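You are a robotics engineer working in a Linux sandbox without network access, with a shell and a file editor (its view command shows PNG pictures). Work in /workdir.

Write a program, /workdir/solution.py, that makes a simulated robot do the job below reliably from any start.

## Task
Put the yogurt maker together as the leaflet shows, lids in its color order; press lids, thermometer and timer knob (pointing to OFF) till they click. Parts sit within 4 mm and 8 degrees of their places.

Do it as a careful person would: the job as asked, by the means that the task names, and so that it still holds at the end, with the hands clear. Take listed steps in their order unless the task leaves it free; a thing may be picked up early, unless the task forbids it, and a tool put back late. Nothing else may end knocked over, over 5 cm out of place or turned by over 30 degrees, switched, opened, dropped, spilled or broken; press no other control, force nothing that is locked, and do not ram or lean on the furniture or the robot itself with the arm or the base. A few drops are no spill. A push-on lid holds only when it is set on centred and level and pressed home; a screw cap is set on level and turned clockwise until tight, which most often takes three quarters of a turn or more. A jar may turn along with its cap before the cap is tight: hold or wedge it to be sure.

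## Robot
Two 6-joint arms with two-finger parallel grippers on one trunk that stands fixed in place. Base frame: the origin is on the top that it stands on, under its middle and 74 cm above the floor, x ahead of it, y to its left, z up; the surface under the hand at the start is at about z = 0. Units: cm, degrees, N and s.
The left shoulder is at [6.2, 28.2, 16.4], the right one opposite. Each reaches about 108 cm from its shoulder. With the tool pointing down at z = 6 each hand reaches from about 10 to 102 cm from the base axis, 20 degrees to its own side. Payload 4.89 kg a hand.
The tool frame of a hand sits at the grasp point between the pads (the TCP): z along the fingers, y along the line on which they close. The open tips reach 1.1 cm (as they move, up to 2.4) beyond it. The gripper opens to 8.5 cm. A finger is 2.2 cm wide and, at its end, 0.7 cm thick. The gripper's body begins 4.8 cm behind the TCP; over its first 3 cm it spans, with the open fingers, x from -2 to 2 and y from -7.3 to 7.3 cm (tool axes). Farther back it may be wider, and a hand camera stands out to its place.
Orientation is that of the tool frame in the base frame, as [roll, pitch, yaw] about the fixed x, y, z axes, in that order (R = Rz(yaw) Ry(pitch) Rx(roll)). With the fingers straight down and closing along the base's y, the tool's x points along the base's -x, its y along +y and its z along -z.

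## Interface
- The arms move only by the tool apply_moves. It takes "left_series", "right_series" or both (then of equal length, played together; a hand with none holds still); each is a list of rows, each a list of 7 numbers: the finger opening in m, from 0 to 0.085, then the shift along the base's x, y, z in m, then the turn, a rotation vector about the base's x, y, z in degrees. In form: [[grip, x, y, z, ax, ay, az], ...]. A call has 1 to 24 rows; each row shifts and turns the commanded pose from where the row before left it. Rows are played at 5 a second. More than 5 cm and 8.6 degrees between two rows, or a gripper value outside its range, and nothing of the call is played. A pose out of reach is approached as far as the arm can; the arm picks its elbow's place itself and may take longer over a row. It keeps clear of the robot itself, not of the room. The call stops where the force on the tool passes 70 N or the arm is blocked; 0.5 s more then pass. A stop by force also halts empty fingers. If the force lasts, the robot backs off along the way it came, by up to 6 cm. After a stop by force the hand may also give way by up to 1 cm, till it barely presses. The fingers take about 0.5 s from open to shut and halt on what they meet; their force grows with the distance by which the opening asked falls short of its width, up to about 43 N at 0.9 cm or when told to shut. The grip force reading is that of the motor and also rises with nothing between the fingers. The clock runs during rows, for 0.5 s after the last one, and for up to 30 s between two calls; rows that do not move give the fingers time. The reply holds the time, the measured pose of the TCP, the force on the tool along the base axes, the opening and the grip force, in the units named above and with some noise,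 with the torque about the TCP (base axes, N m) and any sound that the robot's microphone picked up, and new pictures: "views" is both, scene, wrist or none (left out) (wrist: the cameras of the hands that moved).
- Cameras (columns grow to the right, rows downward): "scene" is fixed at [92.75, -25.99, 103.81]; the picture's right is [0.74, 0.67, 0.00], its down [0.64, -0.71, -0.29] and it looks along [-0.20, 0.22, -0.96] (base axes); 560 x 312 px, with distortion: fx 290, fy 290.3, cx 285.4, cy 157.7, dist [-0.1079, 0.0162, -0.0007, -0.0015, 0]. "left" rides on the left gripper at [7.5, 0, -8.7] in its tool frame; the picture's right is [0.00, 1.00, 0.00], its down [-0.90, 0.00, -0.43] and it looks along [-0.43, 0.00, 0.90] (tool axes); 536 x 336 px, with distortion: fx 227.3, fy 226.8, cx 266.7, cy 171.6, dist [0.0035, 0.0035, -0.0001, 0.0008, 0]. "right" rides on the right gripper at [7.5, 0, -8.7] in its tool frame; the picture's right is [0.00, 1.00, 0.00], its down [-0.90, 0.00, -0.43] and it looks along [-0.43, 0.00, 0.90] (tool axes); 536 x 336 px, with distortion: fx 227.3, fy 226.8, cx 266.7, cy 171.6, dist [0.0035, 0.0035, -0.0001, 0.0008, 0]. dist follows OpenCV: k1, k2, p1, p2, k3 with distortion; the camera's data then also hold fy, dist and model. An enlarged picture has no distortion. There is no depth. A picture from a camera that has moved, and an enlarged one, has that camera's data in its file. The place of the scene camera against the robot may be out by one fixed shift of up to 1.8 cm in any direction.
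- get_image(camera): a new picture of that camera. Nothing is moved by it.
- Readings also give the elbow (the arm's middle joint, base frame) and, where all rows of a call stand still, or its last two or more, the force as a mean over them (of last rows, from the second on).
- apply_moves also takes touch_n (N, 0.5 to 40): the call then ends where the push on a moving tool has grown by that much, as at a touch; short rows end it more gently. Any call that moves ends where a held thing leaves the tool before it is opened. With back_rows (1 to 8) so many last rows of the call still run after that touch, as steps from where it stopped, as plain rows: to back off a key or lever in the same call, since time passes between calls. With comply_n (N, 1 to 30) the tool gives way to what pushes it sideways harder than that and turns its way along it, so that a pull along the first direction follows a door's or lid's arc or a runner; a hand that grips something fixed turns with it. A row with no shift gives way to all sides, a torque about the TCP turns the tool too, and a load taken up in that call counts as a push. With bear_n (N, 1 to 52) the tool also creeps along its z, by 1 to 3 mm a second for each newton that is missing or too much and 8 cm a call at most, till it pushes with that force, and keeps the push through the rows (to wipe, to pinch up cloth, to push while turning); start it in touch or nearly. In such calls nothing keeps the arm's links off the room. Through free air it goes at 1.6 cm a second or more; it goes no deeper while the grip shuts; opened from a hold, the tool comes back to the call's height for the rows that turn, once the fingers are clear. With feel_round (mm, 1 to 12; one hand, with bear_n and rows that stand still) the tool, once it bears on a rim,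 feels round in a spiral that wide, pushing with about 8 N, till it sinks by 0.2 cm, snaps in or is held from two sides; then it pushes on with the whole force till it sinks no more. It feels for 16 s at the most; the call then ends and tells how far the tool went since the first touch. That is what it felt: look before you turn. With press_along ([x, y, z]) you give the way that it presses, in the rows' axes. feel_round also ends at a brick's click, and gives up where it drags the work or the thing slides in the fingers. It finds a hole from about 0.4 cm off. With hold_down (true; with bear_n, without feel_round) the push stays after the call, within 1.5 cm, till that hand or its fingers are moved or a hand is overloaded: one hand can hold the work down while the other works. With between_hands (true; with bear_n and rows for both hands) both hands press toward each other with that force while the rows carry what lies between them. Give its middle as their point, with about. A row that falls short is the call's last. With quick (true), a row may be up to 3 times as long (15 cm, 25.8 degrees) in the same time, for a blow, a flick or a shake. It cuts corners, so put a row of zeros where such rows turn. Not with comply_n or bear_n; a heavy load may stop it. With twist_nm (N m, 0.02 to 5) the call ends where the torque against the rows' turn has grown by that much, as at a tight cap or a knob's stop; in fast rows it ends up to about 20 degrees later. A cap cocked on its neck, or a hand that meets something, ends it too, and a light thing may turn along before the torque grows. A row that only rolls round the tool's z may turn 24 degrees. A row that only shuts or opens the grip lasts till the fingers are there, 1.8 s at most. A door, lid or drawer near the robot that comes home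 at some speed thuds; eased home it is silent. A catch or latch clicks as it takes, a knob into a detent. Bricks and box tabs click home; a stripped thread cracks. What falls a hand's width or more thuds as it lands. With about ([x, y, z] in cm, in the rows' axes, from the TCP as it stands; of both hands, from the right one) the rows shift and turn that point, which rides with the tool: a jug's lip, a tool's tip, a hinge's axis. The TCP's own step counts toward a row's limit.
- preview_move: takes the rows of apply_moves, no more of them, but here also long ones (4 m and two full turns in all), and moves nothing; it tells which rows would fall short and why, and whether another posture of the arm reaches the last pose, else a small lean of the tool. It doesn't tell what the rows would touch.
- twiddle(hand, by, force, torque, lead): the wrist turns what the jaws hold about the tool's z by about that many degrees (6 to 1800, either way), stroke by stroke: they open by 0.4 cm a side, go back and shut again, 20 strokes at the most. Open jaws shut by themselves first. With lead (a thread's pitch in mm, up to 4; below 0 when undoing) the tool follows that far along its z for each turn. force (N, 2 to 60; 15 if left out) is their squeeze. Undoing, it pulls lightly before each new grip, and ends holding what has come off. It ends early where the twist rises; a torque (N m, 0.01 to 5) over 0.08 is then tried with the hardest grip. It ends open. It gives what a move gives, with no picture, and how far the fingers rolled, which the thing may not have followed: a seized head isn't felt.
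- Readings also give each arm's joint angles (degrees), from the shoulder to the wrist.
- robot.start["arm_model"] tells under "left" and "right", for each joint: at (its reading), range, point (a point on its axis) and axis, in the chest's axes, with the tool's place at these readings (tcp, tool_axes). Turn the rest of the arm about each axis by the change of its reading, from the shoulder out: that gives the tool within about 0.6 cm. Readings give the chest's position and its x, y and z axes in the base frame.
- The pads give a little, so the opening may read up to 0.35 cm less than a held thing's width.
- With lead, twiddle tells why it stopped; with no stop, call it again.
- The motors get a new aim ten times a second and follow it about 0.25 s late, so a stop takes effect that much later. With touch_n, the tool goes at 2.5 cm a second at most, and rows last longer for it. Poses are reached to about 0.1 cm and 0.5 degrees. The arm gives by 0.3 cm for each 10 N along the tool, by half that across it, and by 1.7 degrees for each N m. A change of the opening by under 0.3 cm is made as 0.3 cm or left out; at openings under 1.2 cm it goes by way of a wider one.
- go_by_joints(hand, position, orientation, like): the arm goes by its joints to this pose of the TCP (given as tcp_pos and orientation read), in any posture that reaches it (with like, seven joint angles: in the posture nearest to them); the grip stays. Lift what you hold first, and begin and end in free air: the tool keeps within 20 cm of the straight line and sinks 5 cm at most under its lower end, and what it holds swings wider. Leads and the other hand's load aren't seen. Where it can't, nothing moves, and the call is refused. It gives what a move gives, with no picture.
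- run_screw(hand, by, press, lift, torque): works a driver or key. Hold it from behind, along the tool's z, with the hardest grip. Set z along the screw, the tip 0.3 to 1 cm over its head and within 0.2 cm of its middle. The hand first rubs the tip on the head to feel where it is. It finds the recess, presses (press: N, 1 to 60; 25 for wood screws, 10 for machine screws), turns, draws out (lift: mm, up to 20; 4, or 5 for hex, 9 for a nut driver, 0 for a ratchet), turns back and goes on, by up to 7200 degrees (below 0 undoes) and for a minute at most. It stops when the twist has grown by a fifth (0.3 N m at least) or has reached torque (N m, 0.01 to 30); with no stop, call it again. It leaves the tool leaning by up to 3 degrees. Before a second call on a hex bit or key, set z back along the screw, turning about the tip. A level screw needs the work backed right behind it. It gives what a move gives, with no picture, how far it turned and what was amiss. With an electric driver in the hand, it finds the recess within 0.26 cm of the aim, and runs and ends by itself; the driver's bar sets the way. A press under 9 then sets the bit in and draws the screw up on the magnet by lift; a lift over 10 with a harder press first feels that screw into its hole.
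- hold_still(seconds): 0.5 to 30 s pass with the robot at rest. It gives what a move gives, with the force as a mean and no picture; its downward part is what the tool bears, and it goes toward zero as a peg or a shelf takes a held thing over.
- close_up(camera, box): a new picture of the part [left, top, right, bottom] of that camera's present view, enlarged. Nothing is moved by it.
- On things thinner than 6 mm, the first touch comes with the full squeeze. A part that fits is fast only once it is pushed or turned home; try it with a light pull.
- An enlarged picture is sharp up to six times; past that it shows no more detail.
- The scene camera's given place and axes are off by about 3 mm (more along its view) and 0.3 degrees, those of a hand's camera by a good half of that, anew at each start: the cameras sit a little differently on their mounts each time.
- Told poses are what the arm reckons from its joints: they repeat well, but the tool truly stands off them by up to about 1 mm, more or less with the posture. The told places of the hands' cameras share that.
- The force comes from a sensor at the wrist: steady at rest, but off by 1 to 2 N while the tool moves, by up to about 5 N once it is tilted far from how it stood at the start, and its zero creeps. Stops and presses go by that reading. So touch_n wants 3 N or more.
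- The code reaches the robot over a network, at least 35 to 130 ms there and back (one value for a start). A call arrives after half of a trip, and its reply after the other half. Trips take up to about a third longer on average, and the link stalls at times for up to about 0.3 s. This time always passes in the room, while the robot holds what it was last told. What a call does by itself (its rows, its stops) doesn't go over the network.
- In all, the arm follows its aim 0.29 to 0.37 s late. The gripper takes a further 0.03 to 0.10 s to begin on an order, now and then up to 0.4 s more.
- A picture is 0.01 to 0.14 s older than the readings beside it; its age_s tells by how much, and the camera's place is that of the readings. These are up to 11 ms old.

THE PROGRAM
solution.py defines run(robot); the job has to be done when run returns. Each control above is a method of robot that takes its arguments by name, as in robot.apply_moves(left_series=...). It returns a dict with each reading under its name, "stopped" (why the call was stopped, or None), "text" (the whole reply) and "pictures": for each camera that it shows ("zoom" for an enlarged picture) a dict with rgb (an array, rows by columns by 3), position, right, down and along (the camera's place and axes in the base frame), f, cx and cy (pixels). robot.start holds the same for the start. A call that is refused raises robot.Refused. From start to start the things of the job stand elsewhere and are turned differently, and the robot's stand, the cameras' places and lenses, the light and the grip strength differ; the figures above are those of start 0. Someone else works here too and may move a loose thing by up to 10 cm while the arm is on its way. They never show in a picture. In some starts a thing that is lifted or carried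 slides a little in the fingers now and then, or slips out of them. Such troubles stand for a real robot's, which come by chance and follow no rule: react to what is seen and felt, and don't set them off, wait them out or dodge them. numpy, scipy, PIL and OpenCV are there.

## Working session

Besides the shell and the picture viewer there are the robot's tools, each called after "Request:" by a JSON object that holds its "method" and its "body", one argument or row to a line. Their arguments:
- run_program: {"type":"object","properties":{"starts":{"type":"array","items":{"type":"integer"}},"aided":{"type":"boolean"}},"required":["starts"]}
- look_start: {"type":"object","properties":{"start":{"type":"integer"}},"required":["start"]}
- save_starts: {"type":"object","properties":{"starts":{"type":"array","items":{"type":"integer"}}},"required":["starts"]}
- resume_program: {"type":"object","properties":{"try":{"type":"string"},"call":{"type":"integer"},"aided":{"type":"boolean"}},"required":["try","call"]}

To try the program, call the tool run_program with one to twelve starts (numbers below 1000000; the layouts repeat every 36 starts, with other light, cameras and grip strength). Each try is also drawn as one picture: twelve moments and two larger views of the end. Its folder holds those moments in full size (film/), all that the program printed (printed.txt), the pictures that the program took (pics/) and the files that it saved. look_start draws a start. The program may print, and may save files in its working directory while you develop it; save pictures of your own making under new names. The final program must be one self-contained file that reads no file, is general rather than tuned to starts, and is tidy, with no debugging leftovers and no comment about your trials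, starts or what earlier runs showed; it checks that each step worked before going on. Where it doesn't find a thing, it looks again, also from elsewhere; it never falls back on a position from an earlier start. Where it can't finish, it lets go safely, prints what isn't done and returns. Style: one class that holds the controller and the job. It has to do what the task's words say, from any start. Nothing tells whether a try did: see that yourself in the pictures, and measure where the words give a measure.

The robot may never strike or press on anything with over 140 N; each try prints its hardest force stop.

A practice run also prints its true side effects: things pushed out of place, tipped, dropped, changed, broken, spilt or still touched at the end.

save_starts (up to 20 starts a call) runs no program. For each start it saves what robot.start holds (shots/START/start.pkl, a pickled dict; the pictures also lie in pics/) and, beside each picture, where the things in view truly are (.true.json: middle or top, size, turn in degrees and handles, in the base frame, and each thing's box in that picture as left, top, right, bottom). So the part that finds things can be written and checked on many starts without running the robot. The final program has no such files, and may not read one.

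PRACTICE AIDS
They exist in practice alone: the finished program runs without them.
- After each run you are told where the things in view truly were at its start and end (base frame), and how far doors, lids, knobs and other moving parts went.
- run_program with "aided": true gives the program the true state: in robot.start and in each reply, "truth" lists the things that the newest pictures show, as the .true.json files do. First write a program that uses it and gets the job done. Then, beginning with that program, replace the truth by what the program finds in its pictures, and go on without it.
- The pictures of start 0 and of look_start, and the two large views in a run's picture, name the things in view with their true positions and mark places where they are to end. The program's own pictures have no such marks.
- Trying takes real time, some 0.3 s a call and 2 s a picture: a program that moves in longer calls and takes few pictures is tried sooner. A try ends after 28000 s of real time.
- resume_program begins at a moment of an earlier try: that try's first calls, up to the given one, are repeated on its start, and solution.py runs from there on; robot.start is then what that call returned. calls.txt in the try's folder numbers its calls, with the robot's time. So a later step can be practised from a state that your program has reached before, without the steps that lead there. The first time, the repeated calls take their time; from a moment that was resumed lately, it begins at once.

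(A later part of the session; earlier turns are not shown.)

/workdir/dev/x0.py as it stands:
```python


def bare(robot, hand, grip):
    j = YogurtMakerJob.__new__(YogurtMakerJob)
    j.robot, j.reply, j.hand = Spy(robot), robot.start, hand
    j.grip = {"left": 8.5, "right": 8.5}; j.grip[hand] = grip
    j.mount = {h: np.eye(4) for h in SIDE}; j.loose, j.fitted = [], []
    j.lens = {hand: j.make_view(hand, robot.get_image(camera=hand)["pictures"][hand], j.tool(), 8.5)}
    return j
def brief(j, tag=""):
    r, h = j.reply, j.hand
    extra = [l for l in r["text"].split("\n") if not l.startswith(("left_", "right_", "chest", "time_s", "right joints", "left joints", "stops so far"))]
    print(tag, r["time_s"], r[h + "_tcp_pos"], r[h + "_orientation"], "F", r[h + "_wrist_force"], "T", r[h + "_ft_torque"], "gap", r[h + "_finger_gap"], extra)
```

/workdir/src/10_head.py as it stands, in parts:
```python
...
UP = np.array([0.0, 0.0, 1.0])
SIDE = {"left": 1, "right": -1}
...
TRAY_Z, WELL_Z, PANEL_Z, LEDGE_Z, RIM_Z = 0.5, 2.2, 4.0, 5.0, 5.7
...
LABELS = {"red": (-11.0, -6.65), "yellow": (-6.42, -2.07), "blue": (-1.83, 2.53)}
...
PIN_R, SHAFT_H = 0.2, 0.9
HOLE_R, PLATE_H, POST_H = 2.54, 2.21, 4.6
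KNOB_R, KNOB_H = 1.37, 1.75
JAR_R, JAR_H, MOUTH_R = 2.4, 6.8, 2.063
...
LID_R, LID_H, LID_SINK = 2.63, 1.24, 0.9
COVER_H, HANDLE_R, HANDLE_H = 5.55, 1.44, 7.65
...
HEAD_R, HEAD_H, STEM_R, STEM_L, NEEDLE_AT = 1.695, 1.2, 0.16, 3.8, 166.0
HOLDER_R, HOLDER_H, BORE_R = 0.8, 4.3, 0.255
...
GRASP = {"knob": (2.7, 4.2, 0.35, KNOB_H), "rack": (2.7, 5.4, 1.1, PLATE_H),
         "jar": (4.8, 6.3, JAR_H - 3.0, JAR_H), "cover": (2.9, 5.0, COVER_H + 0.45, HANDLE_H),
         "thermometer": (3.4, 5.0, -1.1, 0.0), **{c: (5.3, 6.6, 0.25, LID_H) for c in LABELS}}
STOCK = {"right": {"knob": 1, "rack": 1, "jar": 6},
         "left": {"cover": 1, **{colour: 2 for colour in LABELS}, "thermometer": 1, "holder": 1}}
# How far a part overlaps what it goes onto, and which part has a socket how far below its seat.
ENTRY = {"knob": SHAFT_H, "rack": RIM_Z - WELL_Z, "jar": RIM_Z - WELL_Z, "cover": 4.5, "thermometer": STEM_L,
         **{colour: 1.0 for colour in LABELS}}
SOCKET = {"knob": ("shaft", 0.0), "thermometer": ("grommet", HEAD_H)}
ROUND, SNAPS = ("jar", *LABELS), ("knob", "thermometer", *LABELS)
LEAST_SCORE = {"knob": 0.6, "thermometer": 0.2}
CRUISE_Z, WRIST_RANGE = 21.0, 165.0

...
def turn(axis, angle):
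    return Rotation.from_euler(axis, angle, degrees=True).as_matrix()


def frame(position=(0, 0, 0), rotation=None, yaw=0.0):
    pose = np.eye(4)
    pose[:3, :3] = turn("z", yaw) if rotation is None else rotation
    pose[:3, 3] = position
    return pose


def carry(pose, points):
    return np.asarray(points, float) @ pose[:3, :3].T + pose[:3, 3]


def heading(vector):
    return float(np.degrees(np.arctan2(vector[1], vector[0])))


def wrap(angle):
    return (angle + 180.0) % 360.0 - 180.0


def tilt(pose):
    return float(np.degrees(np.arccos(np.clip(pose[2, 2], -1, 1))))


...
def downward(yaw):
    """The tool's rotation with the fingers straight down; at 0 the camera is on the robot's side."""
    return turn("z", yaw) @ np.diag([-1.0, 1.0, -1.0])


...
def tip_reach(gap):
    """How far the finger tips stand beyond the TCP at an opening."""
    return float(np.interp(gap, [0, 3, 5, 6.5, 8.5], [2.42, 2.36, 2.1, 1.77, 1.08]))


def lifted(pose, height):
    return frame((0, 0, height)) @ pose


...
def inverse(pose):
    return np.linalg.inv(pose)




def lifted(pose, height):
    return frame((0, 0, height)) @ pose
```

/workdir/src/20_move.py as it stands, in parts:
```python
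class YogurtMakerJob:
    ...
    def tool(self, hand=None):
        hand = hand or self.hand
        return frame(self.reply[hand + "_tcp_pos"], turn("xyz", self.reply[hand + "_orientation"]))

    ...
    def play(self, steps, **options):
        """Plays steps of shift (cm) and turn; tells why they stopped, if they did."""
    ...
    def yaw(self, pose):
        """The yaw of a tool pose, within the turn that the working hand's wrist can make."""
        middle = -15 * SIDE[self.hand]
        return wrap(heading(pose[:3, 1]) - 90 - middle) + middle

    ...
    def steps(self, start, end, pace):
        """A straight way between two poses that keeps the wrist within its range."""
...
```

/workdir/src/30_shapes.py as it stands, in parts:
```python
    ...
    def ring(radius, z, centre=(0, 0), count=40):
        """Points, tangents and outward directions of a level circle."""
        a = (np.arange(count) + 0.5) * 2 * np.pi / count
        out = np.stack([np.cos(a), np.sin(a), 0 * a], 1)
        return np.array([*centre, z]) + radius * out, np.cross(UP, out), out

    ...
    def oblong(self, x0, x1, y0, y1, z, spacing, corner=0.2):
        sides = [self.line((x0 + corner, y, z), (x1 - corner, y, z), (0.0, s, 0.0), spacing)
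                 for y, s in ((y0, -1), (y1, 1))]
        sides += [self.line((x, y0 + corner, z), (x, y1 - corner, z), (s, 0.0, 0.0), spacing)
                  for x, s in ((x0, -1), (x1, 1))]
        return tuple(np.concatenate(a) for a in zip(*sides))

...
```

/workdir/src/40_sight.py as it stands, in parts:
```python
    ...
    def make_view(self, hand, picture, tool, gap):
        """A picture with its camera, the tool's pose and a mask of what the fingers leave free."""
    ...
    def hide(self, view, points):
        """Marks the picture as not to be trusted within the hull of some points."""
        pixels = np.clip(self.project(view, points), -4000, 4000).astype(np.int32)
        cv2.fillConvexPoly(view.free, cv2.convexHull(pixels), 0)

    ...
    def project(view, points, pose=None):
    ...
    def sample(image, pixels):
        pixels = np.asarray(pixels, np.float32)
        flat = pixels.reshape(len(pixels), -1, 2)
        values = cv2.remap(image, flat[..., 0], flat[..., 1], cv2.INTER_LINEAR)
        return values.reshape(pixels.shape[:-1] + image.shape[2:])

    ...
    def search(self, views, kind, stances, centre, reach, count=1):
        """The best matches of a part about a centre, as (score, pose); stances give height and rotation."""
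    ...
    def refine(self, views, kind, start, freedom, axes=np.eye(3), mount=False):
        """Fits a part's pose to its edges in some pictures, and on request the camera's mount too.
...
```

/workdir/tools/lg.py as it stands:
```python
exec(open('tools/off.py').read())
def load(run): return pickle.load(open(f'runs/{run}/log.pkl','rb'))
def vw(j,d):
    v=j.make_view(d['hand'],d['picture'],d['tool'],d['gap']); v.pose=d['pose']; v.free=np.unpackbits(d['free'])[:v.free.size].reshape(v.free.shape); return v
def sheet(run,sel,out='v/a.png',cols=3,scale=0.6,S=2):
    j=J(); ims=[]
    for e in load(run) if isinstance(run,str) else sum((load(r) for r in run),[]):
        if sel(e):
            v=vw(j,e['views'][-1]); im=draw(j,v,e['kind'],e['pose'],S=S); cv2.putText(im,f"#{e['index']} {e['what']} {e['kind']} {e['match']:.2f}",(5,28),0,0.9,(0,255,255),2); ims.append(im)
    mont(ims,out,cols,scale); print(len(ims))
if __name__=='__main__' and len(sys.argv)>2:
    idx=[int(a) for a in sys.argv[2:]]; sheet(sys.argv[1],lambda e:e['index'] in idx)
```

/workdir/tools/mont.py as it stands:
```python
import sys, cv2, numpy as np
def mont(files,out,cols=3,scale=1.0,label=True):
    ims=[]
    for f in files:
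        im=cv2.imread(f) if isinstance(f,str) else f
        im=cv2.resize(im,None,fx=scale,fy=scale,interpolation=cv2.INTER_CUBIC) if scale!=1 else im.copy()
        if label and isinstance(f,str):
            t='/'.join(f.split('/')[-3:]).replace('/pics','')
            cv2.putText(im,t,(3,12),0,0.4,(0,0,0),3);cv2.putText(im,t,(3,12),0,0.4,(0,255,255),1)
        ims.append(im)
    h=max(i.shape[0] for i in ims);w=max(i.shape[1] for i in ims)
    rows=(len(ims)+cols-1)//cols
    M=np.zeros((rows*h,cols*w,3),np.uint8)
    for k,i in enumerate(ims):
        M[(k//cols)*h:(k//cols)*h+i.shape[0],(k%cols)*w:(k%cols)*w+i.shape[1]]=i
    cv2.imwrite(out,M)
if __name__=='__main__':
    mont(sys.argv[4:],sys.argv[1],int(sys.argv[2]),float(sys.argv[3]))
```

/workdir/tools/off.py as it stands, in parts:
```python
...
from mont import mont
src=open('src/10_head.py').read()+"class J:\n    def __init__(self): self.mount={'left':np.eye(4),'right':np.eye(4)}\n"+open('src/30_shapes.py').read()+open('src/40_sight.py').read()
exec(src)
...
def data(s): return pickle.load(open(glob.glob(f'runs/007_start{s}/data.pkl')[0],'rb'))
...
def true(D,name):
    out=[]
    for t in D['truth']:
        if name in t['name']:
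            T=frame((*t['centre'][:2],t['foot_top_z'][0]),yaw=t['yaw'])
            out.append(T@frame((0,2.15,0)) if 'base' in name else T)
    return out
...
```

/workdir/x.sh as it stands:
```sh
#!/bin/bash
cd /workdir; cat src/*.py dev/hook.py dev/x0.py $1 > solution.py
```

View /workdir/v/a.png

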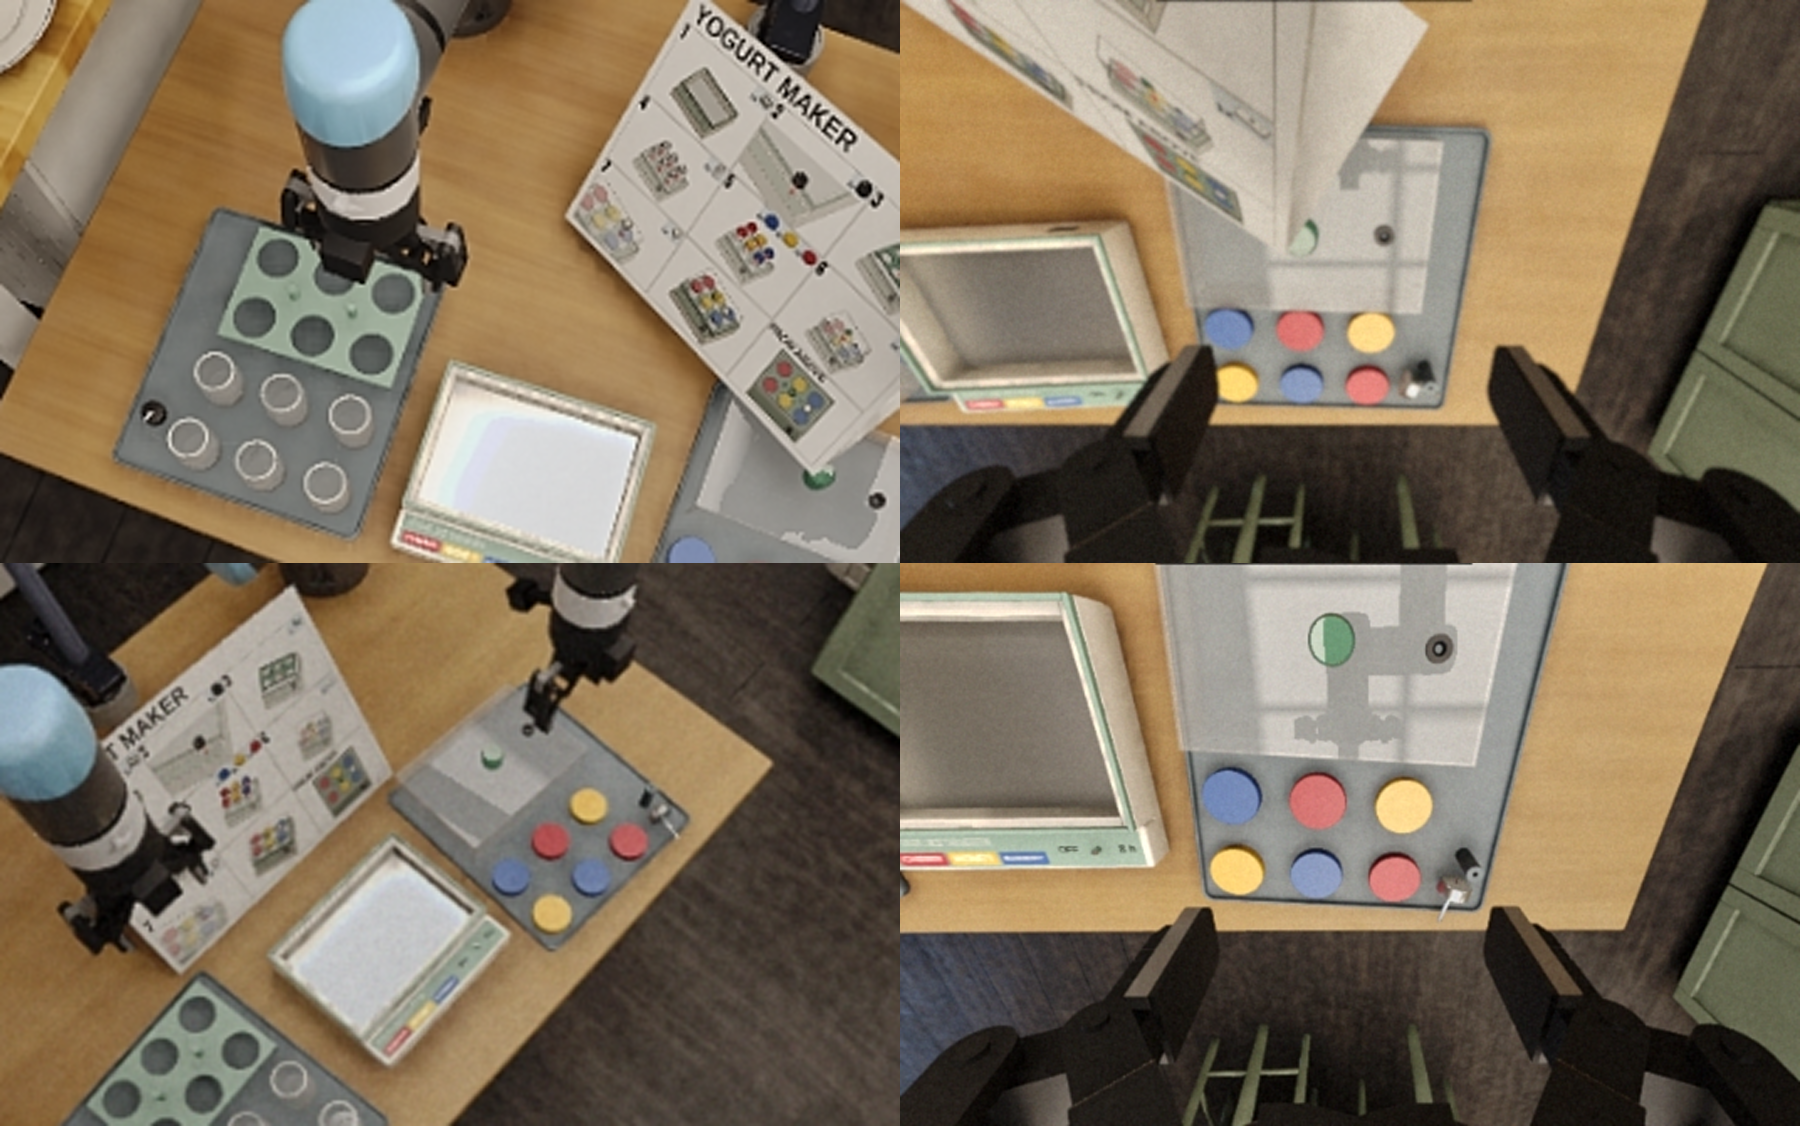

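```bash
cd /workdir && python3 - <<'E'
exec(open('tools/off.py').read())
import json
def feats(rgb,S=2):
    g=cv2.resize(cv2.cvtColor(np.ascontiguousarray(rgb),cv2.COLOR_RGB2GRAY),None,fx=S,fy=S,interpolation=cv2.INTER_CUBIC)
    k,d=cv2.SIFT_create(4000,contrastThreshold=0.02).detectAndCompute(g,None); return (np.array([p.pt for p in k])+.5)/S-.5,d
def rays(pic,px):
    K=np.array([[pic['f'],0,pic['cx']],[0,pic.get('fy',pic['f']),pic['cy']],[0,0,1]]); n=cv2.undistortPoints(px.reshape(-1,1,2),K,np.array(pic['dist'],float)).reshape(-1,2)
    R=np.stack([pic['right'],pic['down'],pic['along']],1); r=np.c_[n,np.ones(len(n))]@R.T; return np.array(pic['position'],float),r/np.linalg.norm(r,axis=1,keepdims=True)
for s in (0,12,35,1):
    D=data(s); P=[e['pic'] for e in D['log'] if e['tag'] in('leaflet','cal','survey','tray','cover')]
    F=[feats(p['rgb']) for p in P]; pts=[]
    for a in range(len(P)):
        for b in range(a):
            m=[x for x,y in cv2.BFMatcher().knnMatch(F[a][1],F[b][1],k=2) if x.distance<.7*y.distance]
            if not m: continue
            o1,r1=rays(P[a],F[a][0][[x.queryIdx for x in m]]); o2,r2=rays(P[b],F[b][0][[x.trainIdx for x in m]])
            for u,w in zip(r1,r2):
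                t=np.linalg.lstsq(np.c_[u,-w],o2-o1,rcond=None)[0]; p,q=o1+t[0]*u,o2+t[1]*w
                if t.min()>12 and np.linalg.norm(p-q)<.5 and u@w<.985: pts.append((p+q)/2)
    pts=np.array(pts); B=true(D,'base')[0]; L=pts[(pts[:,0]<B[0,3]-11)&(pts[:,2]>1.5)]
    best=None; rng=np.random.default_rng(0)
    for _ in range(3000):
        a,b,c=L[rng.choice(len(L),3,replace=False)]; n=np.cross(b-a,c-a); n/=np.linalg.norm(n)+1e-9; i=np.abs((L-a)@n)<.3
        if abs(n[2])<.95 and (best is None or i.sum()>best.sum()): best=i
    Q=L[best]; n=np.linalg.svd(Q-Q.mean(0))[2][2]; n*=np.sign(n[2])
    print(s,'base',B[:2,3],'n',len(Q),'normal',n,'lean',np.degrees(np.arccos(n[2])),'min',Q.min(0),'max',Q.max(0),'x at z0',Q.mean(0)[0]+Q.mean(0)[2]*n[2]/n[0],'cover',true(D,'cover')[0][:2,3],'rack',true(D,'rack')[0][:2,3])
E
```

```text
0 base [59.85 -0.74] n 379 normal [ 0.88 -0.06  0.46] lean 62.49223580119583 min [ 33.54 -30.06   1.5 ] max [47.65 44.37 15.24] x at z0 42.27525760842859 cover [54.1 28.4] rack [ 53.8 -31.2]
12 base [ 63.75 -12.01] n 36 normal [-0.09 -0.1   0.99] lean 7.55878696651187 min [ 32.73 -48.98   2.34] max [51.77 23.54 10.2 ] x at z0 -24.528339098383086 cover [54.3 17.8] rack [ 53.9 -40.7]
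35 base [62.32  1.04] n 246 normal [0.32 0.02 0.95] lean 18.866500037760403 min [ 25.58 -27.6    1.54] max [51.32 41.67 14.05] x at z0 56.96041494891682 cover [54.6 26.8] rack [ 54.9 -28.5]
1 base [ 49.65 -10.46] n 218 normal [0.88 0.05 0.47] lean 61.92285715302799 min [ 24.23 -47.25   1.72] max [37.03  5.59 15.84] x at z0 32.695898097074526 cover [44.9 18.6] rack [ 43.2 -37.6]
```

```bash
cd /workdir && sed -n '500,512p' runs/012_start35/calls.txt | cut -c1-260; python3 - <<'E'
exec(open('tools/ev.py').read())
L=[e for e in load('012_start35') if e['index'] in (131,132,133)]
for e in L:
    T=e['views'][-1]['tool']; print(e['index'],e['what'],T[:3,3],Rotation.from_matrix(T[:3,:3]).as_euler('xyz',degrees=True), (inverse(T)@e['pose'])[:3,3], Rotation.from_matrix(e['pose'][:3,:3]).as_euler('xyz',degrees=True))
E
```

```text
500 691.6 s apply_moves
501 695.9 s apply_moves
502 696.0 s get_image
503 696.0 s get_image
504 697.6 s apply_moves
505 698.7 s apply_moves
506 699.9 s apply_moves
507 699.9 s get_image
508 704.6 s apply_moves
509 706.1 s apply_moves
510 707.6 s apply_moves
511 707.7 s get_image
512 713.2 s apply_moves
131 check_load [58.93  1.46 21.93] [180.   -0.1  -6.8] [ 0.04 -0.02  8.42] [ 0.2  -0.1  -6.52]
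132 find_seat [58.93  1.46 21.93] [180.   -0.1  -6.8] [ 3.56 -0.01 21.94] [ 0.    0.   -6.42]
133 check_load [62.49  1.1  18.94] [180.    0.   -6.2] [ 0.02 -0.03  8.42] [ 0.2  -0.   -6.01]
```

```bash
cd /workdir && cat > dev/x1.py <<'E'
def run(robot):
    j = bare(robot, "left", 1.9)
    j.load = None; j.snapped = False
    def show(tag, goal):
        T = j.tool(); print(tag, "pos err", T[:3,3]-goal[:3,3], "rot err", Rotation.from_matrix(T[:3,:3]@goal[:3,:3].T).as_rotvec(degrees=True), j.reply["time_s"])
    for goal in (frame((62.47,1.03,18.9),downward(173.4-360+360)), frame((60.47,3.03,21.9),downward(170)), frame((62.47,1.03,18.9),downward(173.4))):
        goal[:3,:3] = turn("z", heading(goal[:3,0])-heading(j.tool()[:3,0]))@downward(j.yaw(j.tool())) if False else goal[:3,:3]
        j.play(j.steps(j.tool(), goal, 4.0)+[[0]*6]); show("move", goal)
        j.play([[0]*6]*2); show(" wait", goal)
        for k in range(4):
            j.play(j.steps(j.tool(), goal, 4.0)+[[0]*6]); show("  fix", goal)
        j.play([[0]*6]*2); show(" wait", goal)
    goal=j.tool()
    for k in range(5):
        j.play([[0,0,0,0,0,0.15],[0]*6]); show("yaw+.15", goal)
    for k in range(5):
        j.play([[0,0.03,0,0,0,0],[0]*6]); show("y+.03", goal)
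    for k in range(5):
        j.play([[0,-0.03,0,0,0,-0.15],[0]*6]); show("back", goal)
E
./x.sh dev/x1.py
```

```text
(no output)
```

Request:
{"method": "resume_program", "body": {
  "try": "012_start35",
  "call": 503
}}

```text
start 35: the program ran to its end; ended at 738 s after 37 calls; force stops 0; side effects: yog cover is still touched; picture: runs/013_start35/film.png
truly, at the start (base frame, cm): yogurt maker base middle [62.1, -1.1, 2.9], turned -6.0 degrees; jar rack middle [54.9, -28.5, 2.8], turned 83.0 degrees; yogurt jar middle [74.2, -38.6, 3.9], turned 83.0 degrees; yogurt jar middle [66.4, -37.6, 3.9], turned 83.0 degrees; yogurt jar middle [75.1, -30.7, 3.9], turned 83.0 degrees; yogurt jar middle [67.3, -29.8, 3.9], turned 83.0 degrees; yogurt jar middle [76.0, -22.9, 3.9], turned 83.0 degrees; yogurt jar middle [68.2, -22.0, 3.9], turned 83.0 degrees; clear cover middle [54.6, 26.8, 4.4], turned 92.0 degrees; red jar lid middle [67.6, 26.2, 1.1], turned 92.0 degrees; red jar lid middle [75.1, 34.5, 1.1], turned 92.0 degrees; yellow jar lid middle [75.7, 18.5, 1.1], turned 92.0 degrees; yellow jar lid middle [67.3, 34.2, 1.1], turned 92.0 degrees; blue jar lid middle [75.4, 26.5, 1.1], turned 92.0 degrees; blue jar lid middle [67.9, 18.2, 1.1], turned 92.0 degrees; dial thermometer middle [75.9, 46.3, 3.0], turned 165.0 degrees
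truly, at the end (base frame, cm): yogurt maker base middle [62.2, -1.1, 2.9], turned -6.0 degrees; jar rack middle [62.4, 1.1, 4.5], turned -6.0 degrees; yogurt jar middle [69.1, -3.6, 5.6], turned 28.0 degrees; yogurt jar middle [70.0, 4.0, 5.6], turned 128.0 degrees; yogurt jar middle [62.0, -2.8, 5.6], turned 43.0 degrees; yogurt jar middle [62.8, 5.1, 5.6], turned 43.0 degrees; yogurt jar middle [54.8, -2.1, 5.6], turned 88.0 degrees; yogurt jar middle [55.8, 5.9, 5.6], turned -7.0 degrees; clear cover middle [62.6, 1.1, 14.4], turned -6.0 degrees; red jar lid middle [55.8, 5.9, 8.7], turned 92.0 degrees; red jar lid middle [54.8, -2.1, 8.7], turned 114.0 degrees; yellow jar lid middle [62.8, 5.1, 8.7], turned 122.0 degrees; yellow jar lid middle [62.0, -2.8, 8.7], turned 92.0 degrees; blue jar lid middle [69.1, -3.6, 8.7], turned 92.0 degrees; blue jar lid middle [70.0, 4.0, 8.7], turned 92.0 degrees; dial thermometer middle [75.9, 46.3, 3.0], turned 166.0 degrees
move pos err [-0.07  0.05 -0.06] rot err [-0.01 -0.1  -0.2 ] 697.5
 wait pos err [-0.08  0.05 -0.05] rot err [-0.   0.  -0.1] 698.6
  fix pos err [-0.01  0.01  0.  ] rot err [ 0.  -0.   0.4] 699.7
  fix pos err [0.   0.01 0.02] rot err [-0.   0.  -0.2] 700.9
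  fix pos err [0.   0.01 0.01] rot err [ 0.  -0.  -0.1] 702.0
  fix pos err [0.   0.01 0.01] rot err [ 0.  -0.  -0.1] 703.1
 wait pos err [0.   0.01 0.01] rot err [ 0.  -0.  -0.1] 704.2
move pos err [ 0.05 -0.07 -0.06] rot err [-0.12 -0.08  0.1 ] 705.6
 wait pos err [ 0.05 -0.08 -0.04] rot err [-0.12 -0.08  0.2 ] 706.7
  fix pos err [-0.03  0.01 -0.02] rot err [-0.12 -0.08  0.2 ] 707.8
  fix pos err [-0.03  0.   -0.02] rot err [ 0.35  0.24 -0.3 ] 708.9
  fix pos err [0.04 0.05 0.09] rot err [-0.12 -0.08  0.2 ] 710.1
  fix pos err [-0.05 -0.04  0.  ] rot err [-0.12 -0.08  0.1 ] 711.2
 wait pos err [-0.05 -0.03  0.  ] rot err [-0.12 -0.08  0.1 ] 712.3
move pos err [ 0.05  0.01 -0.07] rot err [ 0.01  0.1  -0.1 ] 713.6
 wait pos err [ 0.04  0.02 -0.06] rot err [ 0.01  0.1  -0.1 ] 714.8
  fix pos err [-0.01 -0.01  0.03] rot err [ 0.01  0.1  -0.1 ] 715.9
  fix pos err [-0.01  0.    0.02] rot err [ 0.01  0.1  -0.1 ] 717.0
  fix pos err [-0.03 -0.02 -0.07] rot err [ 0.36 -0.34 -0.1 ] 718.2
  fix pos err [-0.02  0.    0.05] rot err [ 0.01  0.1  -0.1 ] 719.4
 wait pos err [-0.02  0.    0.05] rot err [ 0.01  0.1  -0.1 ] 720.5
yaw+.15 pos err [0.09 0.06 0.02] rot err [-0.43 -0.25  0.5 ] 721.7
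yaw+.15 pos err [0.09 0.06 0.02] rot err [-0.43 -0.25  0.5 ] 722.8
yaw+.15 pos err [0.09 0.06 0.02] rot err [-0.43 -0.25  0.5 ] 723.9
yaw+.15 pos err [0.09 0.06 0.03] rot err [-0.43 -0.26  1.  ] 725.0
yaw+.15 pos err [0.09 0.06 0.03] rot err [-0.43 -0.26  1.  ] 726.2
y+.03 pos err [0.09 0.06 0.03] rot err [-0.43 -0.26  1.  ] 727.3
y+.03 pos err [0.09 0.06 0.03] rot err [-0.43 -0.26  1.  ] 728.4
y+.03 pos err [0.09 0.06 0.03] rot err [-0.43 -0.26  1.  ] 729.6
y+.03 pos err [0.09 0.06 0.03] rot err [-0.43 -0.26  1.  ] 730.7
y+.03 pos err [ 0.09  0.19 -0.05] rot err [-0.43 -0.26  1.  ] 731.8
back pos err [ 0.09  0.19 -0.05] rot err [-0.43 -0.26  1.  ] 733.0
back pos err [ 0.09  0.19 -0.05] rot err [-0.43 -0.26  1.  ] 734.1
back pos err [ 0.09  0.07 -0.02] rot err [-0.43 -0.25  0.5 ] 735.2
back pos err [ 0.09  0.07 -0.02] rot err [-0.43 -0.25  0.5 ] 736.4
back pos err [ 0.09  0.07 -0.02] rot err [-0.43 -0.25  0.5 ] 737.5
```

```bash
cd /workdir && cat > dev/x1.py <<'E'
def run(robot):
    j = bare(robot, "left", 1.9)
    j.load = None; j.snapped = False
    def err(goal):
        T = j.tool(); return np.array([*(T[:3,3]-goal[:3,3]), *Rotation.from_matrix(T[:3,:3]@goal[:3,:3].T).as_rotvec(degrees=True)])
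    rng=np.random.default_rng(0)
    for name,w in (("yaw",[0,0,0,0,0,1.5]),("all",[.3,.3,.4,1.5,1.5,1.5]),("zyaw",[0,0,.6,0,0,1.5])):
      w=np.array(w,float)
      for n in range(3):
        goal=frame(np.array((62.47,1.03,21.9))+rng.uniform(-2,2,3),downward(173.4+rng.uniform(-3,3)))
        j.play(j.steps(j.tool(), goal, 4.0)+[[0]*6]); o=[err(goal)]
        for k in range(3):
            j.play([w,-w-err(goal),[0]*6,[0]*6]); o.append(err(goal))
        j.play([[0,0,-.3,0,0,0]]*5,touch_n=5); o.append(err(lifted(goal,-1.5)))
        print(name,*[" ".join(f"{x:.2f}" for x in e[:3])+" "+" ".join(f"{x:.1f}" for x in e[3:])+" |" for e in o])
E
./x.sh dev/x1.py
```

```text
(no output)
```

Request:
{"method": "resume_program", "body": {
  "try": "012_start35",
  "call": 503
}}

```text
start 35: the program ran to its end; ended at 764 s after 46 calls; force stops 0; side effects: yog cover is still touched; picture: runs/014_start35/film.png
truly, at the start (base frame, cm): yogurt maker base middle [62.1, -1.1, 2.9], turned -6.0 degrees; jar rack middle [54.9, -28.5, 2.8], turned 83.0 degrees; yogurt jar middle [74.2, -38.6, 3.9], turned 83.0 degrees; yogurt jar middle [66.4, -37.6, 3.9], turned 83.0 degrees; yogurt jar middle [75.1, -30.7, 3.9], turned 83.0 degrees; yogurt jar middle [67.3, -29.8, 3.9], turned 83.0 degrees; yogurt jar middle [76.0, -22.9, 3.9], turned 83.0 degrees; yogurt jar middle [68.2, -22.0, 3.9], turned 83.0 degrees; clear cover middle [54.6, 26.8, 4.4], turned 92.0 degrees; red jar lid middle [67.6, 26.2, 1.1], turned 92.0 degrees; red jar lid middle [75.1, 34.5, 1.1], turned 92.0 degrees; yellow jar lid middle [75.7, 18.5, 1.1], turned 92.0 degrees; yellow jar lid middle [67.3, 34.2, 1.1], turned 92.0 degrees; blue jar lid middle [75.4, 26.5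, 1.1], turned 92.0 degrees; blue jar lid middle [67.9, 18.2, 1.1], turned 92.0 degrees; dial thermometer middle [75.9, 46.3, 3.0], turned 165.0 degrees
truly, at the end (base frame, cm): yogurt maker base middle [62.2, -1.1, 2.9], turned -6.0 degrees; jar rack middle [62.4, 1.1, 4.5], turned -6.0 degrees; yogurt jar middle [69.1, -3.6, 5.6], turned 28.0 degrees; yogurt jar middle [70.0, 4.0, 5.6], turned 128.0 degrees; yogurt jar middle [62.0, -2.8, 5.6], turned 43.0 degrees; yogurt jar middle [62.8, 5.1, 5.6], turned 43.0 degrees; yogurt jar middle [54.8, -2.1, 5.6], turned 88.0 degrees; yogurt jar middle [55.8, 5.9, 5.6], turned -7.0 degrees; clear cover middle [61.0, 1.8, 15.9], turned -7.0 degrees; red jar lid middle [55.8, 5.9, 8.7], turned 92.0 degrees; red jar lid middle [54.8, -2.1, 8.7], turned 114.0 degrees; yellow jar lid middle [62.8, 5.1, 8.7], turned 122.0 degrees; yellow jar lid middle [62.0, -2.8, 8.7], turned 92.0 degrees; blue jar lid middle [69.1, -3.6, 8.7], turned 92.0 degrees; blue jar lid middle [70.0, 4.0, 8.7], turned 92.0 degrees; dial thermometer middle [75.9, 46.3, 3.0], turned 166.0 degrees
yaw -0.06 0.08 -0.01 -0.0 0.0 0.2 | -0.01 0.00 0.04 -0.0 0.0 0.0 | 0.00 -0.01 -0.04 -0.0 0.0 -0.2 | 0.00 -0.01 -0.01 0.0 -0.0 0.0 | 0.01 -0.01 0.04 0.0 -0.0 0.0 |
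yaw 0.01 0.05 -0.02 -0.1 0.0 0.1 | -0.00 -0.06 0.00 -0.1 0.0 0.1 | 0.08 0.01 0.01 -0.1 0.0 -0.1 | -0.05 0.01 -0.06 0.1 -0.1 -0.2 | -0.02 -0.02 0.00 0.1 -0.1 -0.2 |
yaw -0.05 -0.00 -0.04 0.1 -0.0 0.4 | -0.04 -0.00 -0.02 0.1 -0.0 -0.2 | 0.06 -0.02 -0.00 0.1 -0.0 -0.0 | -0.00 0.06 0.01 0.1 -0.0 -0.0 | -0.02 0.07 0.02 0.1 -0.0 -0.0 |
all -0.04 -0.06 0.01 -0.2 -0.3 0.1 | 0.03 0.04 0.00 -0.0 0.4 -0.1 | -0.01 -0.04 -0.01 0.1 -0.1 -0.4 | -0.01 0.02 0.00 0.2 -0.0 0.3 | 0.07 -0.01 0.02 0.2 -0.0 0.3 |
all -0.01 -0.01 0.00 -0.5 0.1 -0.1 | -0.07 0.06 -0.04 0.4 0.1 0.3 | -0.03 -0.03 0.02 0.2 -0.0 -0.2 | 0.07 0.03 0.02 -0.4 0.0 0.1 | 0.07 0.02 -0.03 -0.4 0.1 0.1 |
all -0.02 -0.02 -0.00 -0.0 -0.3 -0.1 | -0.02 -0.02 0.05 0.2 -0.0 -0.2 | 0.03 0.02 -0.00 -0.4 0.1 0.1 | 0.02 -0.02 0.01 0.4 0.1 0.0 | 0.03 -0.04 0.02 0.4 0.1 0.1 |
zyaw -0.03 0.03 -0.03 -0.1 0.0 0.1 | -0.02 -0.00 0.03 -0.2 -0.1 -0.1 | -0.01 -0.01 0.00 0.2 0.3 -0.2 | 0.08 0.08 -0.02 -0.2 0.0 0.3 | 0.08 0.07 -0.03 -0.2 0.0 0.3 |
zyaw -0.06 -0.08 0.03 0.1 -0.3 -0.2 | 0.03 -0.03 -0.00 0.1 -0.3 -0.0 | -0.03 0.05 -0.04 0.1 0.4 0.4 | 0.02 -0.02 0.02 -0.3 0.0 -0.4 | 0.02 -0.01 -0.00 -0.2 0.1 -0.4 |
zyaw -0.01 0.04 -0.01 0.1 -0.2 0.0 | 0.01 0.02 0.03 -0.3 0.0 0.1 | 0.03 0.00 -0.00 0.4 -0.1 -0.1 | -0.04 -0.05 -0.03 -0.3 0.0 0.1 | -0.02 -0.09 -0.00 -0.3 0.0 0.1 |
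```

```bash
cd /workdir
python3 - <<'E'
import re
p='src/10_head.py'; s=open(p).read()
s=s.replace('''ENTRY = {"knob": SHAFT_H, "rack": RIM_Z - WELL_Z, "jar": RIM_Z - WELL_Z, "cover": 4.5, "thermometer": STEM_L,
         **{colour: 1.0 for colour in LABELS}}''','''ENTRY = {"knob": SHAFT_H, "rack": RIM_Z - WELL_Z, "jar": PLATE_H, "cover": RIM_Z - LEDGE_Z, "thermometer": STEM_L,
         **{colour: 1.0 for colour in LABELS}}''')
s=s.replace('''ROUND, SNAPS = ("jar", *LABELS), ("knob", "thermometer", *LABELS)
LEAST_SCORE = {"knob": 0.6, "thermometer": 0.2}
CRUISE_Z, WRIST_RANGE = 21.0, 165.0''','''ROUND, LARGE, SNAPS = ("jar", *LABELS), ("rack", "cover"), ("knob", "thermometer", *LABELS)
# How far the turn of a part is searched about a guess.
SPIN = {"base": 2, "rack": 2, "cover": 2, "knob": 10, "thermometer": 8}
STILL, WRIST_RANGE = [0.0] * 6, 165.0''')
s=s.replace('''    return np.linalg.inv(pose)

''','''    return np.linalg.inv(pose)
''')
s=s.rstrip()+"\n"
open(p,'w').write(s)
E
cat > src/20_move.py <<'E'


class YogurtMakerJob:
    """Controller and job. A step that fails raises RuntimeError and is tried again."""

    def __init__(self, robot):
        self.robot, self.reply, self.hand = robot, robot.start, "right"
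        self.grip = {hand: 8.5 for hand in SIDE}
        self.mount = {hand: np.eye(4) for hand in SIDE}
        self.lens = {hand: self.make_view(hand, robot.start["pictures"][hand], self.tool(hand), 8.5) for hand in SIDE}
        self.base = SimpleNamespace(kind="base", pose=frame((57, 0, 0)))
        self.loose, self.fitted, self.emptied = [], [], []
        self.load, self.snapped = None, False

    @staticmethod
    def need(value, trouble):
        if value is None or value is False or value is np.False_:
            raise RuntimeError(trouble)
        return value

    # ---------------------------------------------------------------- moving

    def tool(self, hand=None):
        hand = hand or self.hand
        return frame(self.reply[hand + "_tcp_pos"], turn("xyz", self.reply[hand + "_orientation"]))

    def gap(self):
        return self.reply[self.hand + "_finger_gap"]

    def play(self, steps, **options):
        """Plays steps of shift (cm) and turn; tells why they stopped, if they did."""
        rows = [[self.grip[self.hand] / 100, *(float(x) / 100 for x in step[:3]), *map(float, step[3:])]
                for step in steps]
        for first in range(0, len(rows), 24):
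            self.reply = self.robot.apply_moves(**{self.hand + "_series": rows[first:first + 24]}, **options)
            self.snapped |= any(line.startswith("heard") and ("snap" in line or "click" in line)
                                for line in self.reply["text"].splitlines())
            if self.load and self.gap() < max(self.load.width - 0.6, 0.4 * self.load.width):
                part, part.pose, self.load = self.load.part, self.tool() @ self.load.held, None
                raise RuntimeError(f"the {part.kind} slipped out of the fingers")
            if self.reply["stopped"]:
                break
        return self.reply["stopped"]

    def yaw(self, pose):
        """The yaw of a tool pose, within the turn that the working hand's wrist can make."""
        middle = -15 * SIDE[self.hand]
        return wrap(heading(pose[:3, 1]) - 90 - middle) + middle

    def strain(self, pose):
        """By how much the wrist would have to turn past its range for a tool pose."""
        ahead, inward = pose[0, 3] - 6.2, 42 - SIDE[self.hand] * pose[1, 3]
        swing = np.degrees(np.arctan2(inward, ahead) - np.arcsin(min(1, 13.3 / np.hypot(ahead, inward))))
        return max(0.0, abs(swing + SIDE[self.hand] * self.yaw(pose)) - WRIST_RANGE)

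    def steps(self, start, end, pace):
        """A straight way between two poses that keeps the wrist within its range."""
        yaw, shift = self.yaw(start), end[:3, 3] - start[:3, 3]
        spin = self.yaw(end) - yaw
        first = turn("z", -yaw) @ start[:3, :3]
        lean = Rotation.from_matrix(turn("z", -yaw - spin) @ end[:3, :3] @ first.T).as_rotvec(degrees=True)
        count = int(max(np.linalg.norm(shift) / pace, np.hypot(spin, np.linalg.norm(lean)) / 8)) + 1
        way = [Rotation.from_euler("z", yaw + t * spin, degrees=True) * Rotation.from_rotvec(t * lean, degrees=True)
               for t in np.linspace(0, 1, count + 1)]
        return [[*shift / count, *(b * a.inv()).as_rotvec(degrees=True)] for a, b in zip(way, way[1:])]

    def go(self, *poses, pace=4.0):
        """Moves through free air by way of some poses."""
        steps = []
        for start, end in zip((self.tool(), *poses), poses):
            steps += self.steps(start, end, pace) + [STILL]
        stopped = self.play(steps)
        self.need(not stopped, f"the arm was stopped: {stopped}")
        self.need(np.linalg.norm(self.tool()[:3, 3] - poses[-1][:3, 3]) < 1.0, "a pose is out of reach")

    def feel(self, goal, force=4.0, pace=0.3):
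        """Moves to a pose unless something is touched on the way; tells how much of the way is left."""
        way = goal[:3, 3] - self.tool()[:3, 3]
        self.play(self.steps(self.tool(), goal, pace), touch_n=force)
        return float((goal[:3, 3] - self.tool()[:3, 3]) @ way / max(np.linalg.norm(way), 1e-6))

    def settle(self, goal):
        """Takes out the error that a move has left; the joints make no turns of under half a degree."""
        for _ in range(5):
            step = np.sum(self.steps(self.tool(), goal, 4.0), 0)
            step[3:] *= np.abs(step[3:]) > 0.28
            if np.linalg.norm(step[:3] * (1, 1, 0.4)) < 0.05 and not step[3:].any():
                break
            count = int(max(np.linalg.norm(step[:3]), np.linalg.norm(step[3:]) / 4)) + 1
            self.play([step / count] * count + [STILL])

    def above(self, tool):
        """A tool pose, raised if need be till the fingers and their load clear all parts."""
        lowest = tool[2, 3] - 3.0
        if self.load:
            lowest = min(lowest, carry(tool @ self.load.held, self.hull(self.load.part.kind))[:, 2].min())
        top = self.obstacles(self.load and self.load.part)[:, 2].max()
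        return lifted(tool, max(0.0, max(top, TRAY_Z + JAR_H) + 2.0 - lowest))

    def travel(self, goal):
        """Goes to a pose: up, across above everything, and down by feel."""
        self.go(self.above(self.tool()), self.above(goal))
        if self.tool()[2, 3] > goal[2, 3] + 0.3:
            self.need(self.feel(goal, 5.0, 0.45) < 0.3, "something is in the hand's way")

    def fingers(self, opening):
        self.grip[self.hand] = float(np.clip(opening, 0, 8.5))
        self.play([STILL] * 3)

    def park(self):
        self.travel(frame((48, 42 * SIDE[self.hand], 36), downward(0)))

    def use(self, hand):
        """Makes a hand the working one, with the other out of its way."""
        if hand != self.hand:
            self.park()
            self.hand = hand
E
cat > src/45_find.py <<'E'

    def look(self, at=None, span=0.0):
        """A picture of the working hand's camera, if wanted enlarged to a span (cm) about a point."""
        hand, lens, zoom = self.hand, self.lens[self.hand], 1.0
        if at is not None:
            camera = self.tool() @ inverse(lens.tool) @ lens.told
            size = np.array(lens.free.shape[::-1], float)
            zoom = min(size[1] * np.linalg.norm(at - camera[:3, 3]) / (span * lens.focal[1]), 4.0)
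        if zoom > 1.15:
            half = size / (2 * zoom)
            middle = np.clip(self.project(lens, np.asarray(at), camera), half, size - half)
            box = np.round([*(middle - half), *(middle + half)]).astype(int).tolist()
            picture = self.robot.close_up(camera=hand, box=box)["pictures"]["zoom"]
        else:
            picture = self.robot.get_image(camera=hand)["pictures"][hand]
        return self.make_view(hand, picture, self.tool(), self.gap())

    def close_look(self, kind, pose):
        down, span = {"thermometer": (1.5, 9), "jar": (2, 10), "knob": (0, 5)}.get(kind, (0, 7.5))
        return self.look(carry(pose, (0, 0, GRASP[kind][3] - down)), 30 if kind in LARGE else span)

    # ---------------------------------------------------------------- finding

    @staticmethod
    def stances(kind, z=TRAY_Z):
        """The ways in which a part may rest on a surface."""
        if kind == "thermometer":
            rests = ((90, HEAD_R), (68, 2.05), (145, 0.5), (180, 0.0))
            return [frame((0, 0, z + HOLDER_H + HEAD_H - 0.1))] + [
                frame((0, 0, z + height), turn("z", yaw) @ turn("y", lean))
                for lean, height in rests for yaw in np.arange(0, 360, {145: 15, 180: 360}.get(lean, 7.5))]
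        span, step = {"base": (360, 3), "rack": (180, 3), "cover": (360, 2.5), "knob": (360, 12)}.get(kind, (1, 1))
        return [frame((0, 0, z), yaw=yaw) for yaw in np.arange(0, span, step)]

    def by_needle(self, view, pose):
        """A thermometer's pose, turned about its stem as the red needle in a picture tells."""
        rings = np.stack([self.ring(radius, 0.05, count=120)[0] for radius in (0.45, 0.6, 0.75)])
        rgb = self.sample(view.rgb, self.project(view, carry(pose, rings))) + 8
        redness = gaussian_filter1d(np.log(rgb[..., 0] / rgb[..., 1]).mean(0), 1.5, mode="wrap")
        return pose @ frame(yaw=3 * (np.argmax(redness) + 0.5) - NEEDLE_AT)

    def examine(self, view, kind, guess, reach=0.5, rise=0.0):
        """Fits a resting part near a guess, up to a reach (cm) off it and a rise above or below it."""
        freedom, axes = (reach, reach, rise, 0, 0, SPIN.get(kind, 0)), np.eye(3)
        if kind == "thermometer" and tilt(guess) > 15:
            freedom, axes = (reach, reach, 0.3, 0, 8, 8), turn("z", heading(guess[:3, 2]))
        elif kind == "thermometer":
            guess = self.by_needle(view, self.refine([view], kind, self.by_needle(view, guess), freedom).pose)
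        return self.refine([view], kind, guess, freedom, axes, plain=tilt(guess) > 15)

    def measure(self, view, kind, guess, reach=0.5):
        """The pose of a part that rests near a guess."""
        fit = self.examine(view, kind, guess, reach)
        return self.need(fit.pose if fit.match > 0.5 and fit.seen > 0.1 else None, f"the {kind} is not where it was")

    def find_base(self):
        """Finds the base, and on its known shape how each hand's camera sits on its mount."""
        for shift in (0, 8, -8):
            views = []
            for self.hand in ("left", "right"):
                self.travel(frame((52 + shift, (30 - abs(shift)) * SIDE[self.hand], 36), downward(0)))
                views.append(self.look())
            score, self.base.pose = self.search(views, "base", self.stances("base", 0.0), (57, 0), 24)[0]
            if score > 0.3 and all(self.calibrate(far) for far in views):
                return
        raise RuntimeError("the base is not in sight")

    def calibrate(self, far):
        self.use(far.hand)
        near = []
        for yaw in (0, 110, -110):
            self.travel(frame((*self.base.pose[:2, 3], 21), downward(yaw)))
            near.append(self.look())
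        start = self.search(near, "base", self.stances("base", 0.0), self.base.pose[:2, 3], 11)[0][1]
        fit = self.refine(near + [far], "base", start, (1, 1, 0, 0, 0, 3), mount=True)
        self.base.pose, self.mount[far.hand] = fit.pose, fit.mount
        return fit.match > 0.7

    def check_base(self, yaw=0.0):
        """Measures the base anew from above; what is fitted to it has moved along."""
        self.travel(frame((*self.base.pose[:2, 3], 18), downward(yaw)))
        view, pose = self.look(), self.base.pose
        if self.examine(view, "base", pose).match < 0.6:
            pose = self.search([view], "base", self.stances("base", 0.0), pose[:2, 3], 12)[0][1]
        change = self.measure(view, "base", pose) @ inverse(self.base.pose)
        for thing in (self.base, *self.fitted):
            thing.pose = change @ thing.pose

    def survey(self):
        """Lists the parts that lie loose on the working hand's side of the base."""
        hand, side = self.hand, SIDE[self.hand]
        centre = self.base.pose[:2, 3] + (4, 30 * side)
        views = []
        for (ahead, out), yaw in (((-2, -4), 0), ((3, 0), 60)):
            self.travel(frame((centre[0] + ahead, centre[1] + out * side, 29), downward(yaw * side)))
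            views.append(self.look())
        self.loose = [part for part in self.loose if part.hand != hand]
        for kind, count in STOCK[hand].items():
            count -= sum(part.kind == kind for part in self.fitted)
            if not count:
                continue
            found = self.search(views, kind, self.stances(kind), centre, 22, 5 if kind == "thermometer" else count)
            if kind == "thermometer":
                fits = (self.examine(self.close_look(kind, pose), kind, pose) for _, pose in found)
                found = [max(((fit.match * (fit.seen > 0.3), fit.pose) for fit in fits), key=lambda hit: hit[0])]
            for score, pose in found:
                if score > (0.6 if kind == "knob" else 0.5):
                    self.loose.append(SimpleNamespace(kind=kind, pose=pose, hand=hand))
                    for view in views * (kind in LABELS or kind == "cover"):
                        self.hide(view, carry(pose, self.hull(kind)))

    def sight(self, part, yaw):
        """Measures a loose part from above it."""
        kind, large = part.kind, part.kind in LARGE
        top = carry(part.pose, (0, 0, GRASP[kind][3]))
        self.travel(self.above(frame(top + (14 if large else 9) * UP, downward(yaw))))
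        view = self.look(top, 30 if large else 14)
        if kind != "thermometer":
            stances = self.stances(kind, part.pose[2, 3])
        else:
            stances = self.stances(kind) + [frame(part.pose[2, 3] * UP, part.pose[:3, :3])]
        pose = self.search([view], kind, stances, part.pose[:2, 3], 2.5)[0][1]
        level, loose = (self.examine(view, kind, pose, 0.5 + rise / 2, rise) for rise in (0.0, 0.8))
        fit = loose if loose.match > level.match + 0.15 else level
        part.pose = self.need(fit.pose if fit.match > 0.55 else None, f"the {kind} is not where it was")

    # ---------------------------------------------------------------- room

    def bulk(self, kind):
        """Points on the upper edges of a part."""
        if kind == "base":
            curves = [self.oblong(-12, 12, -8.5, 8.5, RIM_Z, 0.5), self.oblong(-11.6, 11.6, -8.1, 8.1, RIM_Z, 0.5)]
        elif kind == "rack":
            curves = [self.oblong(-10.6, 10.6, -7.1, 7.1, PLATE_H, 0.5)]
            curves += [self.ring(0.7, POST_H, (x, 0), 8) for x in (-3.6, 3.6)]
        elif kind == "cover":
            curves = [self.oblong(-11.4, 11.4, -7.9, 7.9, COVER_H, 0.5), self.ring(HANDLE_R, HANDLE_H)]
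        elif kind == "thermometer":
            curves = [self.ring(HEAD_R, 0), self.ring(HEAD_R, -HEAD_H), self.line(-UP, -5.2 * UP, UP, 0.4)]
        else:
            curves = [self.ring(*{"knob": (KNOB_R, KNOB_H), "jar": (JAR_R, JAR_H),
                                  "holder": (HOLDER_R, HOLDER_H)}.get(kind, (LID_R, LID_H)))]
        return np.concatenate([curve[0] for curve in curves])

    def hull(self, kind):
        """Points that enclose a part."""
        top = self.bulk(kind)
        return np.concatenate([top, top * (1.03, 1.03, kind == "thermometer")])

    def obstacles(self, but=None):
        things = [self.base] + self.loose + self.fitted
        return np.concatenate([carry(thing.pose, self.bulk(thing.kind)) for thing in things if thing is not but])

    @staticmethod
    def clearance(tool, opening, points):
        """The least distance of the gripper from some points, on its way to a pose along its own axis."""
        x, y, z = carry(inverse(tool), points).T
        half, tip = opening / 2, tip_reach(opening - 1.3)
        boxes = ((-1.1, 1.1, half + 0.8, tip), (-1.1, 1.1, half + 1.3, tip - 1), (-2, 2, half + 3.2, tip - 4),
                 (-2, 2, 7.3, -4.8), (-4.2, 4.2, 4.2, -7.8), (3, 10.5, 3, -6.5))
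        least = 9.0
        for x0, x1, side, front in boxes:
            outside = np.stack([np.maximum(x0 - x, x - x1), np.abs(y) - side, z - front])
            least = min(least, np.min(np.linalg.norm(np.maximum(outside, 0), axis=0) + np.minimum(outside.max(0), 0)))
        return float(least)

    def merit(self, tool, opening, points):
        """How good a tool pose is: room counts most, then an easy wrist."""
        room = self.clearance(tool, opening, points)
        return min(room, 0.3) * 4 + min(room, 1.2) - abs(self.yaw(tool)) / 400 - self.strain(tool)
E
grep -n "dial_shown\|fine" src/30_shapes.py src/40_sight.py
```

```text
src/30_shapes.py:63:    def dial_shown(eye):
src/30_shapes.py:66:    def outline(self, kind, eye, fine=True):
src/30_shapes.py:91:            curves += [(self.only(wall, (wall[0][:, 2] < top) & fine), "any") for wall, top in zip(walls, (4.5, 2.0))]
src/30_shapes.py:110:            if fine and self.dial_shown(eye):
src/40_sight.py:115:                points, tangents = self.outline(kind, carry(inverse(stance), eye), fine=False)[:2]
src/40_sight.py:188:    def refine(self, views, kind, start, freedom, axes=np.eye(3), mount=False):
```

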